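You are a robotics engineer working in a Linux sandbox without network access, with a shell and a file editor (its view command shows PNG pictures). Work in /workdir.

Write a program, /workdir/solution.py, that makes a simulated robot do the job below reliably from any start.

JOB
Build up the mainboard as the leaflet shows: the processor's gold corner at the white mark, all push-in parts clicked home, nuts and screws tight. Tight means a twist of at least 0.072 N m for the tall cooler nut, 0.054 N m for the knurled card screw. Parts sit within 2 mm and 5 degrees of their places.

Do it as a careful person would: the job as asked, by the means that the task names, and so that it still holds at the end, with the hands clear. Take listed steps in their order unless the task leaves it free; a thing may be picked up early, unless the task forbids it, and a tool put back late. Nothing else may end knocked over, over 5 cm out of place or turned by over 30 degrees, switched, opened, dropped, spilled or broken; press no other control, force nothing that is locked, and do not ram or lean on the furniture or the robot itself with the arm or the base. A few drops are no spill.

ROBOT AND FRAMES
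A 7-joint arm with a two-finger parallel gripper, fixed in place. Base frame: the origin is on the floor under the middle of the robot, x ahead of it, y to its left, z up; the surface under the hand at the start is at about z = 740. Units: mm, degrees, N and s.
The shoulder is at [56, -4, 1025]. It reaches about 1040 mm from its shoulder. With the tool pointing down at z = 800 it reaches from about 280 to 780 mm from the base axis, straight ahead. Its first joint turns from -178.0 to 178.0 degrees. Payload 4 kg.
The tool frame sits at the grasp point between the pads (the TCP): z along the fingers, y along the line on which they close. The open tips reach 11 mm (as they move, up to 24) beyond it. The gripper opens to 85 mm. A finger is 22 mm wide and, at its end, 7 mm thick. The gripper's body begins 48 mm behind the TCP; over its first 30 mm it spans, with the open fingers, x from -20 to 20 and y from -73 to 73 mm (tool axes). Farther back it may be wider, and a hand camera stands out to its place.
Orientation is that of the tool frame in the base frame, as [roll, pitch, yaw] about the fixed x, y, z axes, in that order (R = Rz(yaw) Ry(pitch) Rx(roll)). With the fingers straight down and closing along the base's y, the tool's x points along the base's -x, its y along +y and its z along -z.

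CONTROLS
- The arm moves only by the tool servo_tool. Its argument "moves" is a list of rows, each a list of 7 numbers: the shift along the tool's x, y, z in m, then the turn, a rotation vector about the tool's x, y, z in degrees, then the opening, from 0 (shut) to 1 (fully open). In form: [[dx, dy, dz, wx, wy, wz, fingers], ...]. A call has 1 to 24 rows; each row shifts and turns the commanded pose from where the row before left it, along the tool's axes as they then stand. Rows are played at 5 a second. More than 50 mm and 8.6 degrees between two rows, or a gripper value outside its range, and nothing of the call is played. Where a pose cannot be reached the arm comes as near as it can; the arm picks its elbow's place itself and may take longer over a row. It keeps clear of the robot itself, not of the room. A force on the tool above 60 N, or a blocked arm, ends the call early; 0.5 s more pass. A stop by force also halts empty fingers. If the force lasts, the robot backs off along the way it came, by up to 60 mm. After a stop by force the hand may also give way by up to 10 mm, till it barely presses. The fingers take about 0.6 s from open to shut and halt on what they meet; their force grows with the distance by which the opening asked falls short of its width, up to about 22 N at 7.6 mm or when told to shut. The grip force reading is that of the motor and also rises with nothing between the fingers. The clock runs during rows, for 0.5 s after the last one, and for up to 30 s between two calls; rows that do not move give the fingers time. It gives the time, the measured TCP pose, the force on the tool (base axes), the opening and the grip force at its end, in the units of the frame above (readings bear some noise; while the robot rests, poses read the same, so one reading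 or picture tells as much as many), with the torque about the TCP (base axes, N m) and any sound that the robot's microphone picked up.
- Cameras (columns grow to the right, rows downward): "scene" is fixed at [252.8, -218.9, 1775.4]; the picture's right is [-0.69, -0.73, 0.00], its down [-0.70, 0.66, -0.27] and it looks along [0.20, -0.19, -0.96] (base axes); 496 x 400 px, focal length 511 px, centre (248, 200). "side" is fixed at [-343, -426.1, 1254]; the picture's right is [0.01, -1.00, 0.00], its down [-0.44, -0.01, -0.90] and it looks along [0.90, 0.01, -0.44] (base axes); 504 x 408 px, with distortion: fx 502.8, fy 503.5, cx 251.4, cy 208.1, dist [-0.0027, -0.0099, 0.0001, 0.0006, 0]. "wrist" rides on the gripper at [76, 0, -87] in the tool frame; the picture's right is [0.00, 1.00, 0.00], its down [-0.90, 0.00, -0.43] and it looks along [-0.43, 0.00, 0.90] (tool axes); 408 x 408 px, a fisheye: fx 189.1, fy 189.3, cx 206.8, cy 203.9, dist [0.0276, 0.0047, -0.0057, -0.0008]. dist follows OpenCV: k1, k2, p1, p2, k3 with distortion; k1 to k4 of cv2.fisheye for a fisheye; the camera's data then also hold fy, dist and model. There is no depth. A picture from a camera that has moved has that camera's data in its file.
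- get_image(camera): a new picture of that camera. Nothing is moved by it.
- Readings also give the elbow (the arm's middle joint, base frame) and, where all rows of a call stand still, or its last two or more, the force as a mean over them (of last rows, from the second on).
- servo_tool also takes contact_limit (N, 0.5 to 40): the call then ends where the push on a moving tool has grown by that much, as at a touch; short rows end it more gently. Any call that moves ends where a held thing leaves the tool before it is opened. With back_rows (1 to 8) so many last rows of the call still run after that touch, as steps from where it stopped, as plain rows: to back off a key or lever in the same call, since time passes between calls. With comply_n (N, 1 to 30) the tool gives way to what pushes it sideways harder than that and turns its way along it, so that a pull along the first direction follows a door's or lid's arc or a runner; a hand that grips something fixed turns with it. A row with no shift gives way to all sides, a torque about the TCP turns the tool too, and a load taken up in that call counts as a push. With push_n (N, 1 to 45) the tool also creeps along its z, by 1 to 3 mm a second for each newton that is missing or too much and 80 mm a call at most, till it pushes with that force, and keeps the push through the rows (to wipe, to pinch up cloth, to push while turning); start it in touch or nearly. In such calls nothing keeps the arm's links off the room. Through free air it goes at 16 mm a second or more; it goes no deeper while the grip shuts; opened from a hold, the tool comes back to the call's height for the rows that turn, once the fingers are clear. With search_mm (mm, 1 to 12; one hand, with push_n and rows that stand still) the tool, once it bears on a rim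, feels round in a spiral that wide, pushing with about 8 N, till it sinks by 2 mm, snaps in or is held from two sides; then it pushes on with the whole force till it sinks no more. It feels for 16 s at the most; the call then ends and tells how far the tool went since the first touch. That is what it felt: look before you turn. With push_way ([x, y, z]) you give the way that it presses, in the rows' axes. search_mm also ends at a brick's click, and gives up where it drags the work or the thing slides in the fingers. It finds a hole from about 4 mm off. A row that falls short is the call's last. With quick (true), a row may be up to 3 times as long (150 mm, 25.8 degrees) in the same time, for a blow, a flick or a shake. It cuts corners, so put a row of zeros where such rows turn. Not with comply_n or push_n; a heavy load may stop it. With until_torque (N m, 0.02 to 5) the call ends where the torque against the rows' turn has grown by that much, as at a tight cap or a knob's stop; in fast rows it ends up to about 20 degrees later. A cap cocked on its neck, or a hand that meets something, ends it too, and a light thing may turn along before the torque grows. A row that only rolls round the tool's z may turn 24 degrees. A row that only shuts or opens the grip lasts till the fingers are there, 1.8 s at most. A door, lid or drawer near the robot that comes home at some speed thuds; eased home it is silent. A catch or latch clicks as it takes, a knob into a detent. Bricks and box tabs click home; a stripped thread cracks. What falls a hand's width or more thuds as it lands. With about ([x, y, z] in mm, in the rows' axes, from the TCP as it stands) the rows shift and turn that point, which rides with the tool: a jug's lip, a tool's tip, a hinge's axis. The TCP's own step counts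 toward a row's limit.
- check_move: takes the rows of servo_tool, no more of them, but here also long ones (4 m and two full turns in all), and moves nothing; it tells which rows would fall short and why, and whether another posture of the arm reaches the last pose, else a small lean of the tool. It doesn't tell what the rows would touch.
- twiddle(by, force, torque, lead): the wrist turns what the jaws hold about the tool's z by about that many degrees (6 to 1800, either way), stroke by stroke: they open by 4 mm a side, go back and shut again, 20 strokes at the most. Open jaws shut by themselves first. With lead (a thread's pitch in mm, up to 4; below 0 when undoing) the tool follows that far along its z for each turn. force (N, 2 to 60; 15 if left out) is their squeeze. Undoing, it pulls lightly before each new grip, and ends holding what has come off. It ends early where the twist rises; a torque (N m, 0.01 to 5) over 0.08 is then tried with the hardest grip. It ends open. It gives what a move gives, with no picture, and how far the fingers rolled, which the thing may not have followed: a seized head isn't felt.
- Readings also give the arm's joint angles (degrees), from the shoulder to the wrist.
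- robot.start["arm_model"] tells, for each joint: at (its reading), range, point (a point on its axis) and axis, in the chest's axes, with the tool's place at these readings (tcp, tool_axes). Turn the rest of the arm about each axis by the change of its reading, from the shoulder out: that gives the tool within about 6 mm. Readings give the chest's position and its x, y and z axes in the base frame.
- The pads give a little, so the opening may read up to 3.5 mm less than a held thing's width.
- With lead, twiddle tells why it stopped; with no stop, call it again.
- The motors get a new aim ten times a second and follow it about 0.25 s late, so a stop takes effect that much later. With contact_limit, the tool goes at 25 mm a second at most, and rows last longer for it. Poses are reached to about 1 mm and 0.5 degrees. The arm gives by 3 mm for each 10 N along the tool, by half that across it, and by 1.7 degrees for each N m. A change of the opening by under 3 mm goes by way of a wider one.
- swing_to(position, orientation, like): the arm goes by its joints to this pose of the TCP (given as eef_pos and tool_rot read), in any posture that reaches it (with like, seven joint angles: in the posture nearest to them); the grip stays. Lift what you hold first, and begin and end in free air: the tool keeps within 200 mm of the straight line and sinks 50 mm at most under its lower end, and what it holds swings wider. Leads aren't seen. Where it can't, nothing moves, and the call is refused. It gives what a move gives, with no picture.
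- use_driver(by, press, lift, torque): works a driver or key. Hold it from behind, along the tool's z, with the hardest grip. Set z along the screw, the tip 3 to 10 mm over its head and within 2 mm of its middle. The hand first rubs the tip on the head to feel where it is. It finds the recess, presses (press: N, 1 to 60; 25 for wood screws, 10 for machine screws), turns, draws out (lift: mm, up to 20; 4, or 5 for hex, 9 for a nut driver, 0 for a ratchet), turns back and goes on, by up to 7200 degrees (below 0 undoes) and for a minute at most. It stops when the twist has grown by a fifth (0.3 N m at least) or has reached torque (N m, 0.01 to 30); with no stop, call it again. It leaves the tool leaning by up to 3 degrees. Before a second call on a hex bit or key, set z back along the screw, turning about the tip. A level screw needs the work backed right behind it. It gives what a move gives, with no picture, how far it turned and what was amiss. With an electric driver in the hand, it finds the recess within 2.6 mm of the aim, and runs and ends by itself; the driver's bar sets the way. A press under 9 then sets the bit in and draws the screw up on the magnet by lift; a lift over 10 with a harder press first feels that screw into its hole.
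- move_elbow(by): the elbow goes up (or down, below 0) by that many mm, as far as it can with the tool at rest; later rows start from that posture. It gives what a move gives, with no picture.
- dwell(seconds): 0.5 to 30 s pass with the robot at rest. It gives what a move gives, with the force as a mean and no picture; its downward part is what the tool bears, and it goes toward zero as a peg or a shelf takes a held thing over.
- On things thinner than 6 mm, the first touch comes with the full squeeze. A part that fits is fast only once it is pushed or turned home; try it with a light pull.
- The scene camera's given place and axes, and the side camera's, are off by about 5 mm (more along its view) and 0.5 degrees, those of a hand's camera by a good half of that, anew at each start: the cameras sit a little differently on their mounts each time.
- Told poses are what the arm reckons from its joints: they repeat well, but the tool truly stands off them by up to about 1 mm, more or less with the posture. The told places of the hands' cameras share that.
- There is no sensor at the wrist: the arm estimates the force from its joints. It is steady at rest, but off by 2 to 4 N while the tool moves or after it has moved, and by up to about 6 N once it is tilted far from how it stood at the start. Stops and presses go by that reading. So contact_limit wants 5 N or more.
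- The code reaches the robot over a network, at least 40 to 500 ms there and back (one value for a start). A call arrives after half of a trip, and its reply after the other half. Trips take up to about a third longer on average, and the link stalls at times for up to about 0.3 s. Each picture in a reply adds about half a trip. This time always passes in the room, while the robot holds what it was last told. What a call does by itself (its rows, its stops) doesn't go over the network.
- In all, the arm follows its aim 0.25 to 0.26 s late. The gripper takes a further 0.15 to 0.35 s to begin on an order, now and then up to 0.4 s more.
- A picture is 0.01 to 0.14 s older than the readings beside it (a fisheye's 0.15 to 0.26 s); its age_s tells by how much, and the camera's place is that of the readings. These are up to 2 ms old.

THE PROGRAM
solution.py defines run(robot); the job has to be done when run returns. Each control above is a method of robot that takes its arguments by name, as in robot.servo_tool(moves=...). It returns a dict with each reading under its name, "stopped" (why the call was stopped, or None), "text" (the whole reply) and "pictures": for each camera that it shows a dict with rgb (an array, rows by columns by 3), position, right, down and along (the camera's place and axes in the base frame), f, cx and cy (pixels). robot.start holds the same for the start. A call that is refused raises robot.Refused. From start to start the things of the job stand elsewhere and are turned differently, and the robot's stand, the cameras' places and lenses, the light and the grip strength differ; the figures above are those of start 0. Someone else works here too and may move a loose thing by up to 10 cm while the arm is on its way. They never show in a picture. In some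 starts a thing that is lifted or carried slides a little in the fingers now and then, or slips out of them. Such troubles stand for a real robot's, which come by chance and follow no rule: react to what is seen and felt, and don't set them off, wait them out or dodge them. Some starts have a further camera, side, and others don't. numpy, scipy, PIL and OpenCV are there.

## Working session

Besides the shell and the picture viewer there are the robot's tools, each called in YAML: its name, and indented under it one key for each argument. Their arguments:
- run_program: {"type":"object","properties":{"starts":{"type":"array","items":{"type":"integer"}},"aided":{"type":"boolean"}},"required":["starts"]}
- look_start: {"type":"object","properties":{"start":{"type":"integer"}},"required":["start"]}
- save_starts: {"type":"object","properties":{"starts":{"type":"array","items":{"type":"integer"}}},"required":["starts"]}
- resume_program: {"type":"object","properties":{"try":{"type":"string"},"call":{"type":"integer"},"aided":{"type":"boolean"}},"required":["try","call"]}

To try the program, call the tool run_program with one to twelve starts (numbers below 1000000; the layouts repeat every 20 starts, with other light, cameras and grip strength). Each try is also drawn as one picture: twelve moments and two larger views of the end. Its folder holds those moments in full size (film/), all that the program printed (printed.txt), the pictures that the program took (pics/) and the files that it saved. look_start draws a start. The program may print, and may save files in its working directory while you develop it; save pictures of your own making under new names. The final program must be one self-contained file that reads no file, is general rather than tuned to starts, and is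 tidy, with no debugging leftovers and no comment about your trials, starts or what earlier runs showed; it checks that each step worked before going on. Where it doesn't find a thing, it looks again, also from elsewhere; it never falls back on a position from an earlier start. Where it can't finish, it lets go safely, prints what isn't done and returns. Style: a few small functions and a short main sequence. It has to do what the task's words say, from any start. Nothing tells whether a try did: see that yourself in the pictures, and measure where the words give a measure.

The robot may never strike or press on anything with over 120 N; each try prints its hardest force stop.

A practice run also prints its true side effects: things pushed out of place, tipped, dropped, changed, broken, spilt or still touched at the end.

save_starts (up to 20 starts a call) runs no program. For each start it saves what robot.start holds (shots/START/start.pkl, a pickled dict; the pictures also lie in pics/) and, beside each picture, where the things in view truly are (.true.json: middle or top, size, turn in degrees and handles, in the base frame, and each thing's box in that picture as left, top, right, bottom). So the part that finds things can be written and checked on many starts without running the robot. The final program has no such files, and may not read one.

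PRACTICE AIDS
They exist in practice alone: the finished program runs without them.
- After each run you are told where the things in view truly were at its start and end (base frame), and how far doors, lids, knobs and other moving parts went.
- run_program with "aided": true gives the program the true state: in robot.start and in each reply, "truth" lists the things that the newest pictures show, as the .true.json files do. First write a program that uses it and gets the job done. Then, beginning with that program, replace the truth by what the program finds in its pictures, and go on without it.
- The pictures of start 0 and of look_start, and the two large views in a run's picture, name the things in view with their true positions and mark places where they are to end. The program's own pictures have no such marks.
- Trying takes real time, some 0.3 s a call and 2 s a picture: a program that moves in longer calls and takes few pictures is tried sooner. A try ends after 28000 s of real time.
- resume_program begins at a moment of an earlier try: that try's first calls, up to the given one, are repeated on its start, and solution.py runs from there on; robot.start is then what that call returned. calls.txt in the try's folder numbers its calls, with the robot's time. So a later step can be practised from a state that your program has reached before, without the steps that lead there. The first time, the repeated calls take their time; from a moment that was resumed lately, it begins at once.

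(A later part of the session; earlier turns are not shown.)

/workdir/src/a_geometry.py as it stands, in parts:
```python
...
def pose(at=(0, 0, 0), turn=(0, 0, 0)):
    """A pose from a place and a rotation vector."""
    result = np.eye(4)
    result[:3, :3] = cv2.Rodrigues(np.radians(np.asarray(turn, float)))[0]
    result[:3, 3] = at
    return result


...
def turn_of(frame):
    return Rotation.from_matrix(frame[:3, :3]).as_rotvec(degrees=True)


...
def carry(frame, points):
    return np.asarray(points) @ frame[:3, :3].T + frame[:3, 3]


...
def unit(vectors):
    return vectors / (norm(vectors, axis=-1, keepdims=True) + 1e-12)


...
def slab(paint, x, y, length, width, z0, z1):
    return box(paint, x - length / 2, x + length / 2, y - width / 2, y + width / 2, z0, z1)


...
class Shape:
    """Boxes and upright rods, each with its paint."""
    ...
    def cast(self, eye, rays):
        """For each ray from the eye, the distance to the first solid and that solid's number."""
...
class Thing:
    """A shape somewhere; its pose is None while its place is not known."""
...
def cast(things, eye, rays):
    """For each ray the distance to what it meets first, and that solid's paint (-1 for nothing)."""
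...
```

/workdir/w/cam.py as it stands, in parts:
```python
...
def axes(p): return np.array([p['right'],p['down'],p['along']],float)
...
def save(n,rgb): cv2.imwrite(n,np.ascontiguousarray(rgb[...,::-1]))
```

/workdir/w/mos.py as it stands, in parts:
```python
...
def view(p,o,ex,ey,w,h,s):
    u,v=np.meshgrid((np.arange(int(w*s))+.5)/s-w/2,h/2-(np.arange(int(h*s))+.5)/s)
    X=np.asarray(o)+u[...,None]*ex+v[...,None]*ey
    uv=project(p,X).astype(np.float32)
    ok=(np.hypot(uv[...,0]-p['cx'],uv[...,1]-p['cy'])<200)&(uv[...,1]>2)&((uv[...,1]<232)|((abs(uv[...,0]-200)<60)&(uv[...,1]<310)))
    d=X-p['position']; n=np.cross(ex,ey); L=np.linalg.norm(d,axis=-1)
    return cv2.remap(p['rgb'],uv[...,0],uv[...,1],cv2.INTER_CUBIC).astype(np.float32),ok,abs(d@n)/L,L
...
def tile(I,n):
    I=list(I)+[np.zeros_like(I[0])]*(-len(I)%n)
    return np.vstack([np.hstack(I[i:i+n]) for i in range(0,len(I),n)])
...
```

View /workdir/w/t2.png

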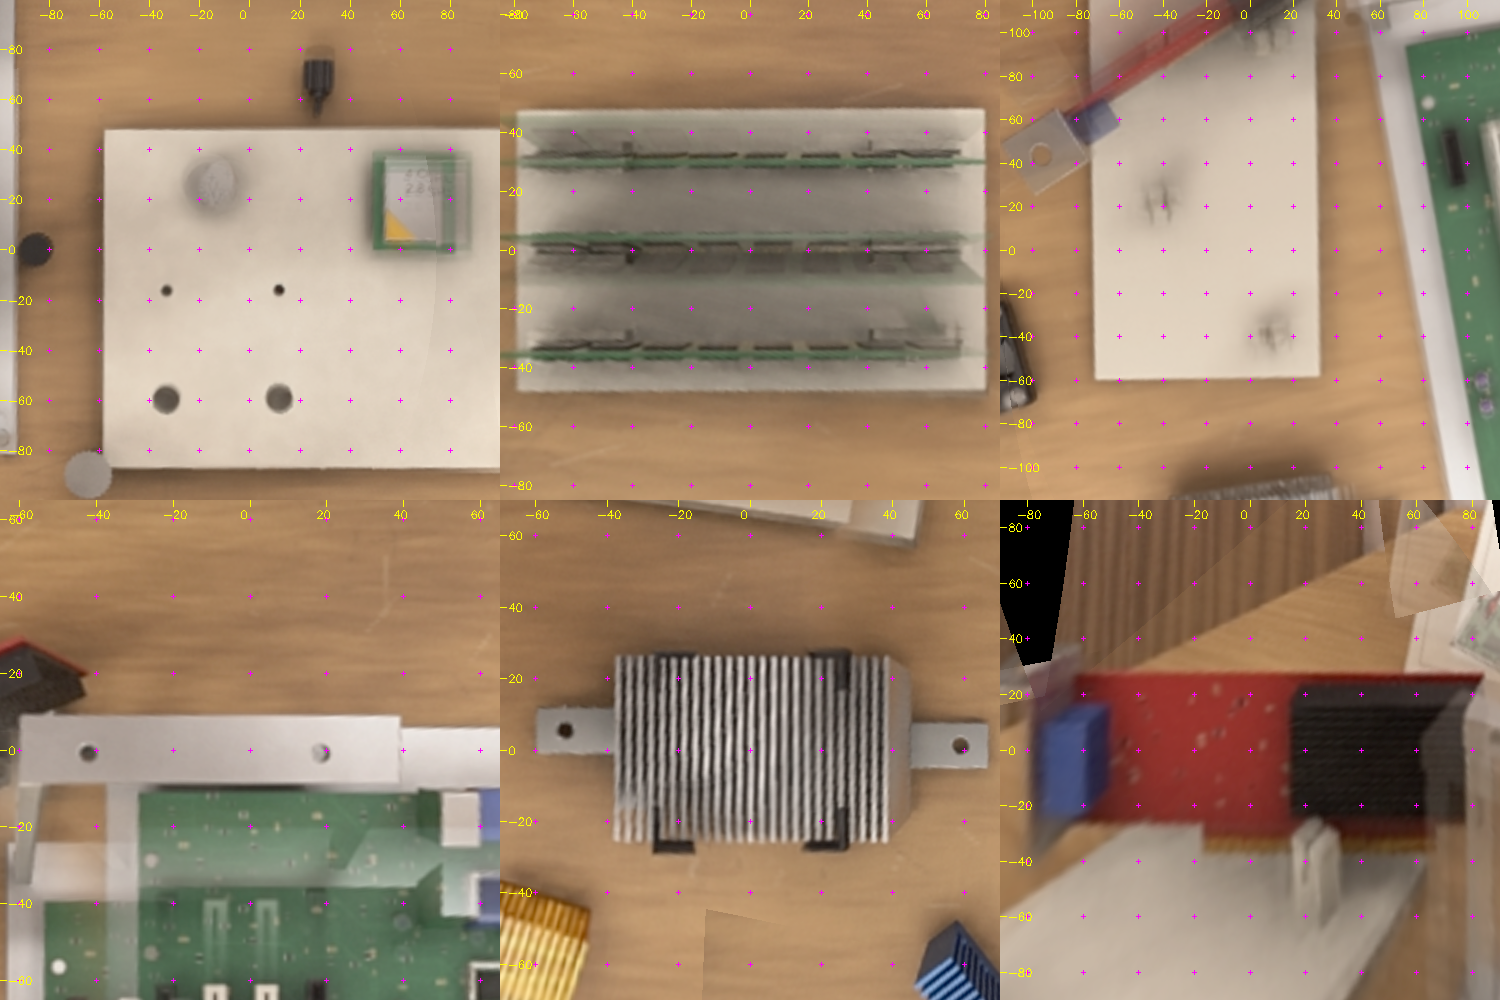

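```bash
cd /workdir/src; cat > b_shapes.py <<'E'
# ---------------------------------------------------------------- what the things look like

# Colour under white light, the range of its brightness, and its scatter.
PAINTS = {
    'wood': ((0.80, 0.64, 0.50), 0.6, 1.15, 0.03),
    'white': ((1.0, 1.0, 1.0), 0.6, 1.1, 0.03),
    'metal': ((0.98, 1.0, 1.08), 0.45, 1.25, 0.04),
    'chrome': ((0.75, 0.70, 0.60), 0.4, 1.25, 0.08),
    'fins': ((0.6, 0.6, 0.63), 0.35, 1.9, 0.05),
    'black': ((0.25, 0.25, 0.27), 0.25, 1.4, 0.03),
    'board': ((0.33, 0.52, 0.42), 0.55, 1.15, 0.03),
    'green': ((0.33, 0.6, 0.42), 0.5, 1.15, 0.03),
    'blue': ((0.3, 0.42, 0.7), 0.3, 1.2, 0.05),
    'red': ((0.65, 0.22, 0.22), 0.5, 1.3, 0.05),
    'gold': ((0.85, 0.7, 0.3), 0.4, 1.4, 0.06),
    'cream': ((0.8, 0.75, 0.6), 0.4, 1.2, 0.08),
}
PCB = 10.6
SOCKET, STUDS, SCREW_HOLES = (52, 28), ((-4, 28), (108, 28)), ((-114, 137), (-53, 137))


def corners(paint, x, y, length, width, arms, wall, z0, z1):
    """Four angle pieces round a seat."""
    solids = []
    for a, b in itertools.product((-1, 1), repeat=2):
        u, v = x + a * length / 2, y + b * width / 2
        solids += [box(paint, u, u + a * wall, v + b * wall, v - b * arms[1], z0, z1),
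                   box(paint, u, u - a * arms[0], v, v + b * wall, z0, z1)]
    return solids


def slot(paint, x, y, length, width, gap, z0, z1):
    """Two walls with a gap that runs along the longer side."""
    if length > width:
        return [box(paint, x - length / 2, x + length / 2, y + s * gap / 2, y + s * width / 2, z0, z1) for s in (-1, 1)]
    return [box(paint, x + s * gap / 2, x + s * length / 2, y - width / 2, y + width / 2, z0, z1) for s in (-1, 1)]


BOARD = Shape(
    box('metal', -136, 136, -130, 148, 0, 3), slab('board', 0, 0, 244, 244, 9, PCB),
    box('metal', -132, -124, 130, 146, 3, 78), box('metal', -41, -33, 130, 146, 3, 78),
    box('metal', -132, -33, 128, 146, 78, 85), *[rod('black', x, y, 4, 85, 85.1) for x, y in SCREW_HOLES],
    box('metal', -10, 5, 104, 122, PCB, 38), box('blue', 12, 44, 104, 122, PCB, 23), box('metal', 51, 67, 104, 122, PCB, 25),
    box('metal', 74, 94, 102, 122, PCB, 40), box('green', 101, 114, 102, 122, PCB, 45),
    slab('black', -108, 68, 7.5, 25, PCB, 21.6), slab('black', -47, 37, 7.5, 89, PCB, 21.6),
    slab('white', -88, 39, 9, 85, PCB, 25), slab('white', -67.5, 39, 9, 85, PCB, 25),
    slab('black', -92, -22, 16, 14, PCB, 12), slab('black', -76, -62, 25, 25, PCB, 13),
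    *corners('white', -76, -62, 35.6, 35.6, (7, 7), 3, PCB, 18),
    slab('black', *SOCKET, 37, 37, PCB, 14.5), slab('gold', *SOCKET, 33, 33, 14.5, 14.7),
    *corners('black', *SOCKET, 38.2, 38.2, (8, 8), 3, PCB, 18),
    slab('black', 52, 80, 68, 11, PCB, 13), *corners('white', 52, 80, 70.6, 14.6, (11, 7.3), 2.7, PCB, 18),
    *[rod('gold', x, y, 10, PCB, 20) for x, y in STUDS], *[rod('metal', x, y, 4, 20, 34) for x, y in STUDS],
    *[slab('black', 45, y, 138, 8, PCB, 17) for y in (-32, -52, -72)],
    *[slab('blue', 45, y, 130, 8, PCB, 19) for y in (-42, -62, -82)],
    *[slab('white', x, y, 8, 8, PCB, 24) for y in (-42, -62, -82) for x in (-22, 112)],
    rod('black', -98, -104, 14, PCB, 15), rod('metal', -98, -104, 6, 15, 15.2),
    slab('black', -109.5, -104, 2.5, 16, PCB, 18), slab('black', -86.5, -104, 2.5, 16, PCB, 18),
    rod('white', -48, -104, 18, PCB, 15), slab('cream', 65, -114, 52, 10, PCB, 23),
    slab('red', -8, -113, 14, 6, PCB, 18), slab('red', 11, -113, 14, 6, PCB, 18),
    *[rod('chrome', x, y, 6, PCB, 18) for x, y in [(16 + 13 * n, 64) for n in range(7)] + [
        (-13, 69), (-13, 59), (-21, -8), (-30, -19), (113, -7), (-115, -34), (-115, -45)]],
    step=3)
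TRAY = Shape(slab('white', 0, 0, 165, 135, 0, 14), slab('white', 42, 38, 26, 26, 14, 21), rod('white', -38, 45, 12, 14, 21),
             *[rod('black', x, 3.5, 4, 14, 14.1) for x in (-57.5, -12.5)],
             *[rod('black', x, -40, 11, 14, 14.1) for x in (-57.5, -12.5)], step=3)
RACK = Shape(slab('white', 0, 0, 160, 96, 0, 8),
             *[slab('white', x, y, 28, 8, 8, 15) for x in (-55, 55) for y in (-32, 0, 32)], step=3)
POSTS = ((-22, 62), (-22, -8), (24, 62), (24, -66))
STAND = Shape(slab('white', 0, 0, 104, 180, 0, 8),
              *[solid for x, y in POSTS for solid in slot('white', x, y, 8, 8.1, 2.2, 8, 26)], step=2)

PROCESSOR = Shape(slab('green', 0, 0, 37.5, 37.5, 0, 1.5), slab('metal', 0, 0, 30, 30, 1.5, 4.6),
                  slab('gold', -12, -12, 5.5, 5.5, 4.6, 4.7))
CELL = Shape(rod('metal', 0, 0, 20, 0, 3.2), step=1)
BEEPER = Shape(rod('black', 0, 0, 12, 0, 14.5), rod('metal', 0, 0, 3, 14.5, 14.7), step=1)
REGULATOR_SINK = Shape(slab('blue', 0, 0, 70, 14, 0, 22))
CHIPSET_SINK = Shape(slab('gold', 0, 0, 35, 35, 0, 17))
MEMORY = Shape(slab('green', 0, 0, 133, 1.4, 3, 30), slab('gold', 0, 0, 133, 1.4, 0, 3),
               *[slab('black', x, 0, 11, 3.6, 10, 23) for x in np.linspace(-56, 56, 8)],
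               box('white', 20, 58, -2, -1.8, 11, 22))
PROCESSOR_SINK = Shape(slab('fins', 0, 0, 76, 52, 0, 30), slab('metal', 0, 0, 132, 14, 3, 5),
                       *[rod('black', x, 0, 5, 5, 5.1) for x in (-56, 56)],
                       *corners('black', 0, 0, 50.6, 50.6, (8, 8), 2.2, 30, 34))
NUT = Shape(rod('chrome', 0, 0, 10, 0, 26), rod('chrome', 0, 0, 16, 26, 37.9), rod('metal', 0, 0, 16, 37.9, 38), step=1)
FAN = Shape(slab('black', 0, 0, 50, 50, 0, 14), rod('white', 0, 0, 14, 14, 14.1),
            *[rod('metal', x, y, 6, 14, 15) for x in (-20, 20) for y in (-20, 20)])
SCREW = Shape(rod('black', 0, 0, 3.2, 0, 7), rod('black', 0, 0, 8, 7, 10), rod('black', 0, 0, 12.6, 10, 22), step=1)
BRACKET = (box('chrome', 0, 1, -3, 15, 4, 73), box('metal', 0, 17.5, -3, 15, 73, 74))
NETWORK_CARD = Shape(box('green', -89, 0, -0.8, 0.8, 9, 63), box('gold', -71, -54, -0.8, 0.8, 0, 9), *BRACKET,
                     box('metal', -21, 0, 0.8, 14, 28, 44), box('black', -41, -32, 0.8, 6, 28, 46),
                     box('black', -63, -48, 0.8, 2, 26, 41), step=2)
GRAPHICS_CARD = Shape(box('red', -150, 0, -0.8, 0.8, 9, 63), box('gold', -131, -47, -0.8, 0.8, 0, 9), *BRACKET,
                      box('black', -146, -78, 0.8, 12, 12, 59), box('blue', -17, 0, 0.8, 13, 20, 51), step=2)


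def tip(width):
    """How far the finger tips reach beyond the TCP at an opening."""
    return np.sqrt(57.5 ** 2 - (width / 2 - 5.7) ** 2) - 33


@lru_cache
def hand(width):
    """The gripper at an opening, with its camera and the wrist."""
    end, half = tip(width), width / 2
    solids = [box('black', -38, 38, -42, 42, -138, -64), box('black', 55, 100, -22, 22, -135, -88),
              box('white', -48, 100, -48, 48, -185, -135), box('white', -52, 52, -52, 52, -350, -185)]
    for s in (-1, 1):
        solids += [box('black', -11, 11, s * half, s * (half + 7.5), end - 37.5, end),
                   box('black', -8, 8, s * (half + 7.5), s * (half + 14), end - 38, end - 9),
                   box('black', -14, 14, s * (half + 1), s * (half + 32), end - 58, end - 38),
                   box('black', -20, 20, s * (half / 2 + 2), s * (half + 14), -64, end - 52),
                   box('black', -14, 14, s * half, s * (63 + half / 4), -96, end - 58)]
    return Shape(*solids)


E
cat > c_vision.py <<'E'
# ---------------------------------------------------------------- pictures

TINT, DIMMEST, BRIGHTEST, SCATTER = (np.array(column, np.float32) for column in zip(*PAINTS.values()))


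def misfit(colours, paint):
    """How badly colours fit a paint in any shade, as a negative log-likelihood."""
    tint, scatter = TINT[paint], SCATTER[paint]
    shade = np.clip((colours * tint).sum(-1) / (tint * tint).sum(-1), DIMMEST[paint], BRIGHTEST[paint])
    return 2.5 * np.log1p(((colours - shade[..., None] * tint) ** 2).sum(-1) / (3 * scatter ** 2)) + 2 * np.log(scatter / 0.03)


def sample(image, pixels):
    pixels = pixels.astype(np.float32)
    return cv2.remap(image, pixels[..., 0], pixels[..., 1], cv2.INTER_CUBIC, borderMode=cv2.BORDER_REPLICATE)


class View:
    """A picture with its camera's pose and, for the hand camera, the hand as it then stood."""

    def __init__(self, picture, hand=None):
        self.lens, self.hand, self.image = picture, hand, picture['rgb'].astype(np.float32) / 220
        self.pose = pose(picture['position'])
        left, _, right = np.linalg.svd(np.array([picture['right'], picture['down'], picture['along']]).T)
        self.pose[:3, :3] = left @ right

    @property
    def eye(self):
        return self.pose[:3, 3]

    def project(self, points):
        lens, local = self.lens, (points - self.eye) @ self.pose[:3, :3]
        if lens.get('model') == 'fisheye':
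            across = np.hypot(local[..., 0], local[..., 1]) + 1e-9
            angle = np.arctan2(across, local[..., 2])
            scale = angle * np.polyval([*lens['dist'][::-1], 1], np.minimum(angle, 1.3) ** 2) / across
        else:
            scale = 1 / np.maximum(local[..., 2], 1)
        return local[..., :2] * scale[..., None] * (lens['f'], lens.get('fy', lens['f'])) + (lens['cx'], lens['cy'])

    def shows(self, pixels):
        height, width = self.image.shape[:2]
        inside = ((pixels > 3) & (pixels < (width - 4, height - 4))).all(-1)
        if self.lens.get('model') == 'fisheye':
            inside &= norm(pixels - (self.lens['cx'], self.lens['cy']), axis=-1) < 0.485 * width
        return inside


# ---------------------------------------------------------------- fitting shapes to edges

@dataclass
class Edges:
    """Points on a thing's edges in one view, with the edges that the picture shows across each of them."""
    points: np.ndarray
    solid: np.ndarray
    slope: np.ndarray
    offsets: np.ndarray
    strength: np.ndarray
    paints: np.ndarray

    def match(self, moved, blur):
        """What is left to the likeliest edge after a move in pixels, and how much that counts."""
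        left = self.offsets - moved[:, None]
        weight = self.strength / (1 + (left / blur) ** 2) ** 2
        best = np.arange(len(left)), weight.argmax(1)
        return left[best], weight[best]


def find_edges(view, thing, others, reach):
    """Searches the picture across the thing's visible edges, up to `reach` pixels either way."""
    rows = thing.shape.edges(carry(inv(thing.pose), view.eye))
    points, solid = carry(thing.pose, rows[:, :3]), rows[:, 6].astype(int)
    rays, scene = unit(points - view.eye), [thing, *others] + ([view.hand] if view.hand else [])
    sideways, distance = np.cross(rays, rows[:, 3:6] @ thing.pose[:3, :3].T), norm(points - view.eye, axis=1)
    seen = view.shows(view.project(points)) & (norm(sideways, axis=1) > 0.25)
    seen[seen] = cast(scene, view.eye, rays[seen])[0] > distance[seen] - 0.4
    points, solid, rays, sideways, distance = (a[seen] for a in (points, solid, rays, unit(sideways), distance))
    (near, before), (far, after) = (cast(scene, view.eye, unit(rays + s * sideways / view.lens['f'])) for s in (-0.8, 0.8))
    seen = (np.maximum(before, 0) != np.maximum(after, 0)) | (abs(np.minimum(near, 1e4) - np.minimum(far, 1e4)) > 0.04 * distance)
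    points, solid, rays, sideways, paints = (a[seen] for a in (points, solid, rays, sideways, np.c_[before, after].clip(0)))
    pixels = view.project(points)
    motion = np.stack([view.project(points + 0.01 * axis) - pixels for axis in np.eye(3)], 2) / 0.01
    along = unit(np.einsum('nij,nj->ni', motion, np.cross(sideways, rays)))
    across = along[:, ::-1] * (1, -1)
    across *= np.sign(np.einsum('ni,nij,nj->n', across, motion, sideways))[:, None]
    steps = np.arange(-reach - 1.5, reach + 1.6, 0.5)
    lines = pixels[:, None] + steps[:, None] * across[:, None]
    colours = np.zeros((*lines.shape[:2], 3), np.float32)
    if len(lines):
        colours = sum(sample(view.image, lines + s * along[:, None]) for s in (-1, 0, 1)) / 3
    rise = norm(colours[:, 3:-1] - colours[:, 1:-3], axis=2)
    left, top, right = rise[:, :-2], rise[:, 1:-1], rise[:, 2:]
    offsets = steps[3:-3] + 0.25 * (left - right) / np.minimum(left - 2 * top + right, -1e-6)
    fits = [0.25 + 0.75 / (1 + np.exp(misfit(side, paint[:, None]) - 4.5))
            for side, paint in zip((colours[:, :-6], colours[:, 6:]), paints.T)]
    strength = ((top >= left) & (top > right)) * top ** 2 / (top ** 2 + 0.06 ** 2) * fits[0] * fits[1]
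    return Edges(points, solid, np.einsum('ni,nij->nj', across, motion), offsets, strength, paints)


def solve(edges, slopes, stiffness, drift, reach):
    """The change of some unknowns that best brings the edges onto those of the picture, against a spring."""
    change = np.zeros(len(drift))
    for blur in np.geomspace(max(reach * 0.7, 0.7), 0.7, 10):
        left, weight = (np.concatenate(a) for a in zip(*(e.match(s @ change, blur) for e, s in zip(edges, slopes))))
        weighted = np.vstack(slopes).T * weight / blur ** 2
        change += np.linalg.solve(weighted @ np.vstack(slopes) + stiffness, weighted @ left - stiffness @ (drift + change))
    return change, weight


def pose_slopes(edges, about):
    return np.c_[edges.slope, np.radians(np.cross(edges.points - about, edges.slope))]


def fit(thing, views, others, slack, reaches=(5, 2.5, 1.5), axes=np.eye(3)):
    """Moves the thing onto its edges in the views and tells how well they agree, from 0 to 1.

    `slack` is how far it is expected to be off: along and about the given axes."""
    both = np.kron(np.eye(2), axes)
    stiffness, drift = both @ np.diag(1 / np.square(slack)) @ both.T, np.zeros(6)
    for reach in reaches:
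        edges, centre = [find_edges(view, thing, others, reach) for view in views], thing.centre()
        if sum(len(e.points) for e in edges) < 10:
            return 0.0
        change, weight = solve(edges, [pose_slopes(e, centre) for e in edges], stiffness, drift, reach)
        thing.pose = pose(centre + change[:3], change[3:]) @ pose(-centre) @ thing.pose
        drift += change
    return weight.mean()


E
cd ../w; cat > lib.py <<'E'
import glob,pickle,sys,time
import matplotlib_stub if False else sys
E
cat > lib.py <<'E'
import glob,pickle,sys,time
for _f in sorted(glob.glob('/workdir/src/[a-y]_*.py')): exec(compile(open(_f).read(),_f,'exec'))
from cam import save
from mos import tile
np.set_printoptions(precision=2,suppress=True,linewidth=170)
def load(f): return pickle.load(open(f,'rb'))
def mkview(p):
    t,R=p['tcp']; T=pose(t); T[:3,:3]=R
    v=View(p,Thing('hand',hand(round(p['grip'])),T)); v.image=p['rgb'].astype(np.float32)/np.array([222,208,192],np.float32); return v
def draw(view,things,centre,w,px=400,others=(),all_=False):
    d=unit(np.asarray(centre,float)-view.eye); up=-view.pose[:3,1]; ex=unit(np.cross(d,up)); ey=np.cross(ex,d)
    u,v=np.meshgrid((np.arange(px)+.5)/px*w-w/2,w/2-(np.arange(px)+.5)/px*w)
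    im=sample(view.image,view.project(centre+u[...,None]*ex+v[...,None]*ey))
    im=(255*(im/1.15).clip(0,1)**.75).astype(np.uint8)
    for t in things:
        e=find_edges(view,t,[o for o in [*things,*others] if o is not t],1.5)
        r=e.points-view.eye; r=r*(norm(centre-view.eye)/(r@d))[:,None]+view.eye-centre
        wt=e.match(np.zeros(len(r)),.7)[1] if len(r) else []
        for q,k in zip(r,wt):
            cv2.circle(im,(int((q@ex/w+.5)*px),int((.5-q@ey/w)*px)),1,(0,255,0) if k>.3 else (255,0,255),-1)
    return im
def near(V,Xp,n=4):
    o=[(norm(Xp-v.eye),i) for i,v in enumerate(V) if norm(v.project(np.array(Xp,float))-[206,204])<175 and (v.project(np.array(Xp,float))[1]<220 or abs(v.project(np.array(Xp,float))[0]-200)<45 and v.project(np.array(Xp,float))[1]<290)]
    return [V[i] for _,i in sorted(o)[:n]]
def fitdims(thing,views,others,sig=3,reaches=(5,3,2,1.5),show=True):
    """frees every solid's bounds; pose stays"""
    sh=thing.shape; names=list(PAINTS); M=len(sh.low); lo,hi=sh.low.copy(),sh.high.copy(); drift=np.zeros(6*M)
    for reach in reaches:
        s=Shape(*[(names[p],r,l,h) for p,r,l,h in zip(sh.paint,sh.rod,lo,hi)],step=sh.step); t=Thing('',s,thing.pose)
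        E=[find_edges(v,t,others,reach) for v in views]; SL=[]
        for e in E:
            f=((carry(inv(t.pose),e.points)-s.low[e.solid])/(2*s.half[e.solid])); g=e.slope@t.pose[:3,:3]
            J=np.zeros((len(f),M,6)); J[np.arange(len(f)),e.solid]=np.c_[g*(1-f),g*f]; SL.append(J.reshape(len(f),-1))
        K=np.eye(6*M)/sig**2
        for m in range(M):
            if s.half[m,2]<.2:
                a=np.zeros(6*M);a[6*m+2]=1;a[6*m+5]=-1;K+=np.outer(a,a)*1e4
            if s.rod[m]:
                a=np.zeros(6*M);a[6*m+np.array([0,3,1,4])]=[-1,1,1,-1];K+=np.outer(a,a)*1e4
        c,w=solve(E,SL,K,drift,reach); drift+=c; c=c.reshape(M,6); lo+=c[:,:3]; hi+=c[:,3:]; hi=np.maximum(hi,lo+.05)
    A=np.vstack(SL); sd=np.sqrt(np.diag(inv(A.T*w@A/.49+K))).reshape(M,6)
    if show:
        print(thing.name,'q',w.mean().round(2))
        for m in range(M):
            f=lambda v,k:('%.1f'%v)+('?' if sd[m,k]>.3 else '')
            print(' ',m,names[sh.paint[m]],'rod' if sh.rod[m] else '', ' | '.join(f(lo[m,k],k)+' '+f(hi[m,k],k+3) for k in range(3)),' c',((lo+hi)/2)[m,:2].round(1),(hi-lo)[m,:2].round(1))
    return Thing(thing.name,Shape(*[(names[p],r,l,h) for p,r,l,h in zip(sh.paint,sh.rod,lo,hi)],step=sh.step),thing.pose)
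def P(x,y,z,yaw): return pose((x,y,z),(0,0,yaw))
E
cat > m1.py <<'E'
from lib import *
V=[mkview(p) for p in load('../runs/006_start0/cal.pkl')]; G=[mkview(p) for p in load('../runs/007_start0/cal.pkl')]
b=Thing('board',BOARD,P(463,-393,740,-135))
t=time.time();print(fit(b,V[:28],[],(5,5,2,.3,.3,2)),b.pose[:3,3],turn_of(b.pose),time.time()-t)
b2=Thing('board',BOARD,b.pose.copy()); print(fit(b2,G[2:6]+G[14:17],[],(5,5,2,.3,.3,2)),b2.pose[:3,3],turn_of(b2.pose))
for g in G: g.pose=b.pose@inv(b2.pose)@g.pose
f=fitdims(b,V[:28]+G[3:6]+G[14:17],[])
save('t2.png',tile([draw(G[14],[f],carry(b.pose,(-80,130,50)),150,500),draw(G[15],[f],carry(b.pose,(50,90,15)),150,500),draw(G[16],[f],carry(b.pose,(-70,30,15)),150,500),draw(V[19],[f],carry(b.pose,(52,28,15)),150,500),draw(V[23],[f],carry(b.pose,(0,-62,15)),150,500),draw(V[27],[f],carry(b.pose,(-70,-80,15)),120,500)],3))
E
python3 m1.py
```

```text
0.2949841365495422 [ 463.05 -393.    740.14] [   0.16   -0.61 -135.02] 2.0260422229766846
0.3052081053694364 [ 463.37 -392.56  740.68] [  -0.1    -0.69 -134.85]
board q 0.46
  0 metal  -137.4 137.3 | -134.5 148.6 | 0.0? 2.5  c [-0.1  7. ] [274.7 283. ]
  1 board  -121.8 121.8 | -122.5 121.4 | 6.9? 10.1  c [ 0.  -0.5] [243.6 243.9]
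  2 metal  -133.4 -126.2 | 130.9 145.1? | 3.9? 78.0?  c [-129.8  138. ] [ 7.2 14.1]
  3 metal  -40.4 -34.0 | 131.1 145.1 | 3.0? 78.8?  c [-37.2 138.1] [ 6.4 14. ]
  4 metal  -133.2 -34.3 | 129.4 147.0 | 75.9 83.7  c [-83.7 138.2] [98.9 17.6]
  5 black rod -116.0? -112.0? | 135.0? 139.0? | 85.0? 85.1?  c [-114.  137.] [4. 4.]
  6 black rod -56.6 -52.8 | 135.4 139.2 | 83.1 83.2  c [-54.7 137.3] [3.8 3.8]
  7 metal  -5.3 8.1 | 104.0 123.4 | 10.1? 37.2  c [  1.4 113.7] [13.4 19.3]
  8 blue  14.5 44.1 | 104.0 123.6 | 10.5? 22.2  c [ 29.3 113.8] [29.7 19.6]
  9 metal  50.8 65.0 | 104.0 123.2 | 9.7? 24.5  c [ 57.9 113.6] [14.2 19.2]
  10 metal  70.4 92.7 | 103.9 123.5 | 10.6? 38.1  c [ 81.6 113.7] [22.2 19.6]
  11 green  96.2? 114.7? | 104.3 123.1 | 10.1? 43.5?  c [105.4 113.7] [18.6 18.8]
  12 black  -111.8 -105.4 | 54.4 80.6 | 10.6? 21.0  c [-108.6   67.5] [ 6.4 26.2]
  13 black  -50.5 -45.1 | -7.8 82.8 | 10.6? 20.9  c [-47.8  37.5] [ 5.4 90.6]
  14 white  -92.7 -84.2 | -5.1 79.9 | 10.5 21.3  c [-88.5  37.4] [ 8.4 85. ]
  15 white  -72.4 -63.8 | -5.1 79.9 | 10.6? 21.3  c [-68.1  37.4] [ 8.6 85. ]
  16 black  -100.3 -83.8 | -28.3 -13.8 | 10.9 11.3  c [-92.  -21.1] [16.5 14.4]
  17 black  -89.2 -62.8 | -75.6 -48.9 | 11.2 11.8  c [-76.  -62.2] [26.5 26.6]
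  18 white  -96.5 -93.3 | -82.6 -72.8 | 16.3 17.0  c [-94.9 -77.7] [3.2 9.8]
  19 white  -91.3? -87.0 | -82.5 -79.6? | 10.6? 17.5?  c [-89.1 -81. ] [4.3 2.9]
  20 white  -96.5 -93.2 | -51.2 -41.8 | 16.1 16.6  c [-94.9 -46.5] [3.3 9.4]
  21 white  -93.3? -86.9 | -44.3 -41.8 | 12.3? 16.2?  c [-90.1 -43.1] [6.4 2.5]
  22 white  -58.1 -55.5 | -82.6 -73.2 | 10.6? 16.9?  c [-56.8 -77.9] [2.6 9.3]
  23 white  -65.1 -58.5? | -82.7 -79.5 | 16.5? 17.0  c [-61.8 -81.1] [6.6 3.3]
  24 white  -57.8 -55.6 | -51.1 -41.8 | 11.7? 16.7  c [-56.7 -46.4] [2.2 9.3]
  25 white  -65.1 -59.9? | -44.2 -41.8 | 10.6? 16.6  c [-62.5 -43. ] [5.3 2.4]
  26 black  33.3 71.2 | 9.0 47.1 | 10.5 14.4  c [52.3 28.1] [37.9 38.2]
  27 gold  35.8 68.3 | 11.6 44.1 | 15.9 16.1  c [52.1 27.9] [32.5 32.5]
  28 black  30.0 33.1 | 5.7 16.8 | 10.2 19.1?  c [31.6 11.2] [ 3.1 11.1]
  29 black  32.9? 41.0 | 6.0 8.3 | 10.6? 16.5?  c [37.   7.1] [8.1 2.3]
  30 black  29.8 32.6 | 38.9 49.7 | 10.3? 16.8?  c [31.2 44.3] [ 2.8 10.7]
  31 black  33.5? 41.6 | 48.6? 49.4 | 10.6? 15.8?  c [37.6 49. ] [8.1 0.8]
  32 black  74.1 74.1 | 5.5 17.1 | 9.5 16.9  c [74.1 11.3] [ 0.  11.6]
  33 black  62.9 74.2 | 5.8 6.4 | 9.8? 15.9?  c [68.6  6.1] [11.3  0.6]
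  34 black  74.0 74.1 | 38.8 50.3 | 10.6? 17.5  c [74.1 44.5] [ 0.1 11.5]
  35 black  63.0 71.6? | 47.3? 49.7 | 10.6? 15.0?  c [67.3 48.5] [8.6 2.4]
  36 black  18.0? 90.5? | 73.7 86.0 | 10.6? 10.6  c [54.3 79.8] [72.5 12.3]
  37 white  14.3 17.0 | 70.0 80.0? | 10.6? 15.3?  c [15.6 75. ] [ 2.7 10.1]
  38 white  17.5? 28.3 | 69.8 72.3 | 14.0? 15.2  c [22.9 71.1] [10.8  2.5]
  39 white  14.3 16.9 | 79.9? 89.6 | 10.6? 15.4?  c [15.6 84.7] [2.6 9.6]
  40 white  16.7? 28.4 | 86.8 89.7 | 7.8 15.2  c [22.5 88.3] [11.7  2.8]
  41 white  87.0 90.1 | 70.0 80.0? | 14.9? 15.4  c [88.5 75. ] [ 3.1 10. ]
  42 white  76.0 86.4? | 69.7 72.4 | 14.2? 14.8?  c [81.2 71. ] [10.4  2.7]
  43 white  87.0 90.0 | 80.0? 89.6 | 14.6? 15.2  c [88.5 84.8] [3.  9.6]
  44 white  76.1 86.4? | 86.9 89.7 | 10.6? 15.2?  c [81.3 88.3] [10.3  2.8]
  45 gold rod -8.6 0.8 | 23.2 32.6 | 10.6? 22.3?  c [-3.9 27.9] [9.4 9.4]
  46 gold rod 103.4 112.8 | 23.1 32.5 | 10.4? 22.3?  c [108.1  27.8] [9.4 9.4]
  47 metal rod -5.8 -1.9 | 26.0 29.8 | 23.3? 35.1  c [-3.9 27.9] [3.9 3.9]
  48 metal rod 106.1 110.1 | 25.8 29.8 | 23.3? 32.5?  c [108.1  27.8] [4. 4.]
  49 black  -25.0 114.9 | -35.9 -28.4 | 10.9 17.0  c [ 45.  -32.2] [139.9   7.4]
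  50 black  -25.4 115.3 | -55.8 -48.5 | 10.6? 17.2  c [ 45.  -52.1] [140.7   7.4]
  51 black  -26.4 115.3 | -76.0 -66.2 | 15.6? 17.2  c [ 44.4 -71.1] [141.7   9.8]
  52 blue  -19.0? 109.2? | -46.2 -35.9 | 3.3? 17.5  c [ 45.1 -41.1] [128.3  10.3]
  53 blue  -19.0? 109.2 | -65.9 -55.6 | 13.5? 20.5  c [ 45.1 -60.7] [128.2  10.3]
  54 blue  -20.1? 108.9 | -86.1 -77.8 | 1.3? 18.5  c [ 44.4 -81.9] [129.    8.2]
  55 white  -24.8 -19.0 | -45.8 -38.4 | 10.9? 25.1  c [-21.9 -42.1] [5.8 7.5]
  56 white  108.9 115.0 | -45.9 -38.4 | 10.8? 25.0  c [111.9 -42.2] [6.1 7.5]
  57 white  -24.8 -19.0 | -65.9 -58.6 | 11.1? 25.3  c [-21.9 -62.2] [5.8 7.3]
  58 white  108.8 115.0 | -65.8 -58.7 | 11.7? 25.2  c [111.9 -62.3] [6.2 7.2]
  59 white  -24.7 -19.0 | -85.8 -78.6 | 11.1? 25.6  c [-21.8 -82.2] [5.8 7.2]
  60 white  108.9 115.0 | -85.8 -79.2 | 10.6? 25.3  c [111.9 -82.5] [6.1 6.6]
  61 black rod -106.7 -89.3 | -113.4 -95.9 | 12.2 12.4  c [ -98.  -104.7] [17.4 17.4]
  62 metal rod -101.0 -95.0 | -107.1 -101.1 | 15.3 15.5  c [ -98.  -104.1] [6.1 6.1]
  63 black  -109.6 -105.7 | -112.0 -95.3 | 12.5? 15.7?  c [-107.6 -103.7] [ 3.9 16.7]
  64 black  -90.1 -86.8 | -111.3? -96.0 | 11.1 15.6?  c [ -88.5 -103.7] [ 3.3 15.2]
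  65 white rod -56.8 -39.1 | -113.0 -95.3 | 13.4 17.8  c [ -47.9 -104.2] [17.7 17.7]
  66 cream  39.9 91.8 | -114.2 -106.3 | 11.3 26.2  c [  65.8 -110.2] [52.   7.9]
  67 red  -15.0 -1.1 | -113.7 -109.3 | 11.5 18.2?  c [  -8.1 -111.5] [13.9  4.5]
  68 red  4.9 19.0 | -113.7 -109.4 | 11.4 18.3?  c [  11.9 -111.5] [14.1  4.3]
  69 chrome rod 13.1 19.1 | 60.8 66.8 | 10.6? 17.5?  c [16.1 63.8] [6. 6.]
  70 chrome rod 26.2 32.1 | 60.9 66.8 | 10.2? 17.8?  c [29.2 63.8] [5.9 5.9]
  71 chrome rod 39.1 45.1 | 60.8 66.8 | 10.4? 17.7?  c [42.1 63.8] [6. 6.]
  72 chrome rod 52.2 58.1 | 60.9 66.8 | 10.2? 17.8?  c [55.1 63.9] [5.9 5.9]
  73 chrome rod 65.1 71.1 | 60.9 66.9 | 10.6? 17.5?  c [68.1 63.9] [6. 6.]
  74 chrome rod 78.2 84.1 | 60.9 66.8 | 10.6? 17.4?  c [81.1 63.8] [5.9 5.9]
  75 chrome rod 91.2 97.2 | 60.8 66.8 | 10.6? 17.4?  c [94.2 63.8] [6. 6.]
  76 chrome rod -16.7 -10.8 | 66.8 72.7 | 10.3? 17.6?  c [-13.8  69.8] [5.9 5.9]
  77 chrome rod -16.9 -10.8 | 54.8 60.8 | 10.5? 17.7?  c [-13.8  57.8] [6.1 6.1]
  78 chrome rod -23.0 -16.9 | -11.2 -5.2 | 11.1? 18.1  c [-19.9  -8.2] [6. 6.]
  79 chrome rod -33.0 -26.9 | -23.2 -17.1 | 11.3? 18.5  c [-29.9 -20.1] [6. 6.]
  80 chrome rod 108.9 115.1 | -9.3 -3.1 | 11.1? 17.7?  c [112.   -6.2] [6.2 6.2]
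  81 chrome rod -117.1 -110.9 | -37.2 -31.0 | 11.5? 18.1  c [-114.   -34.1] [6.2 6.2]
  82 chrome rod -117.1 -111.1 | -49.1 -43.2 | 11.5? 18.3  c [-114.1  -46.1] [6. 6.]
```

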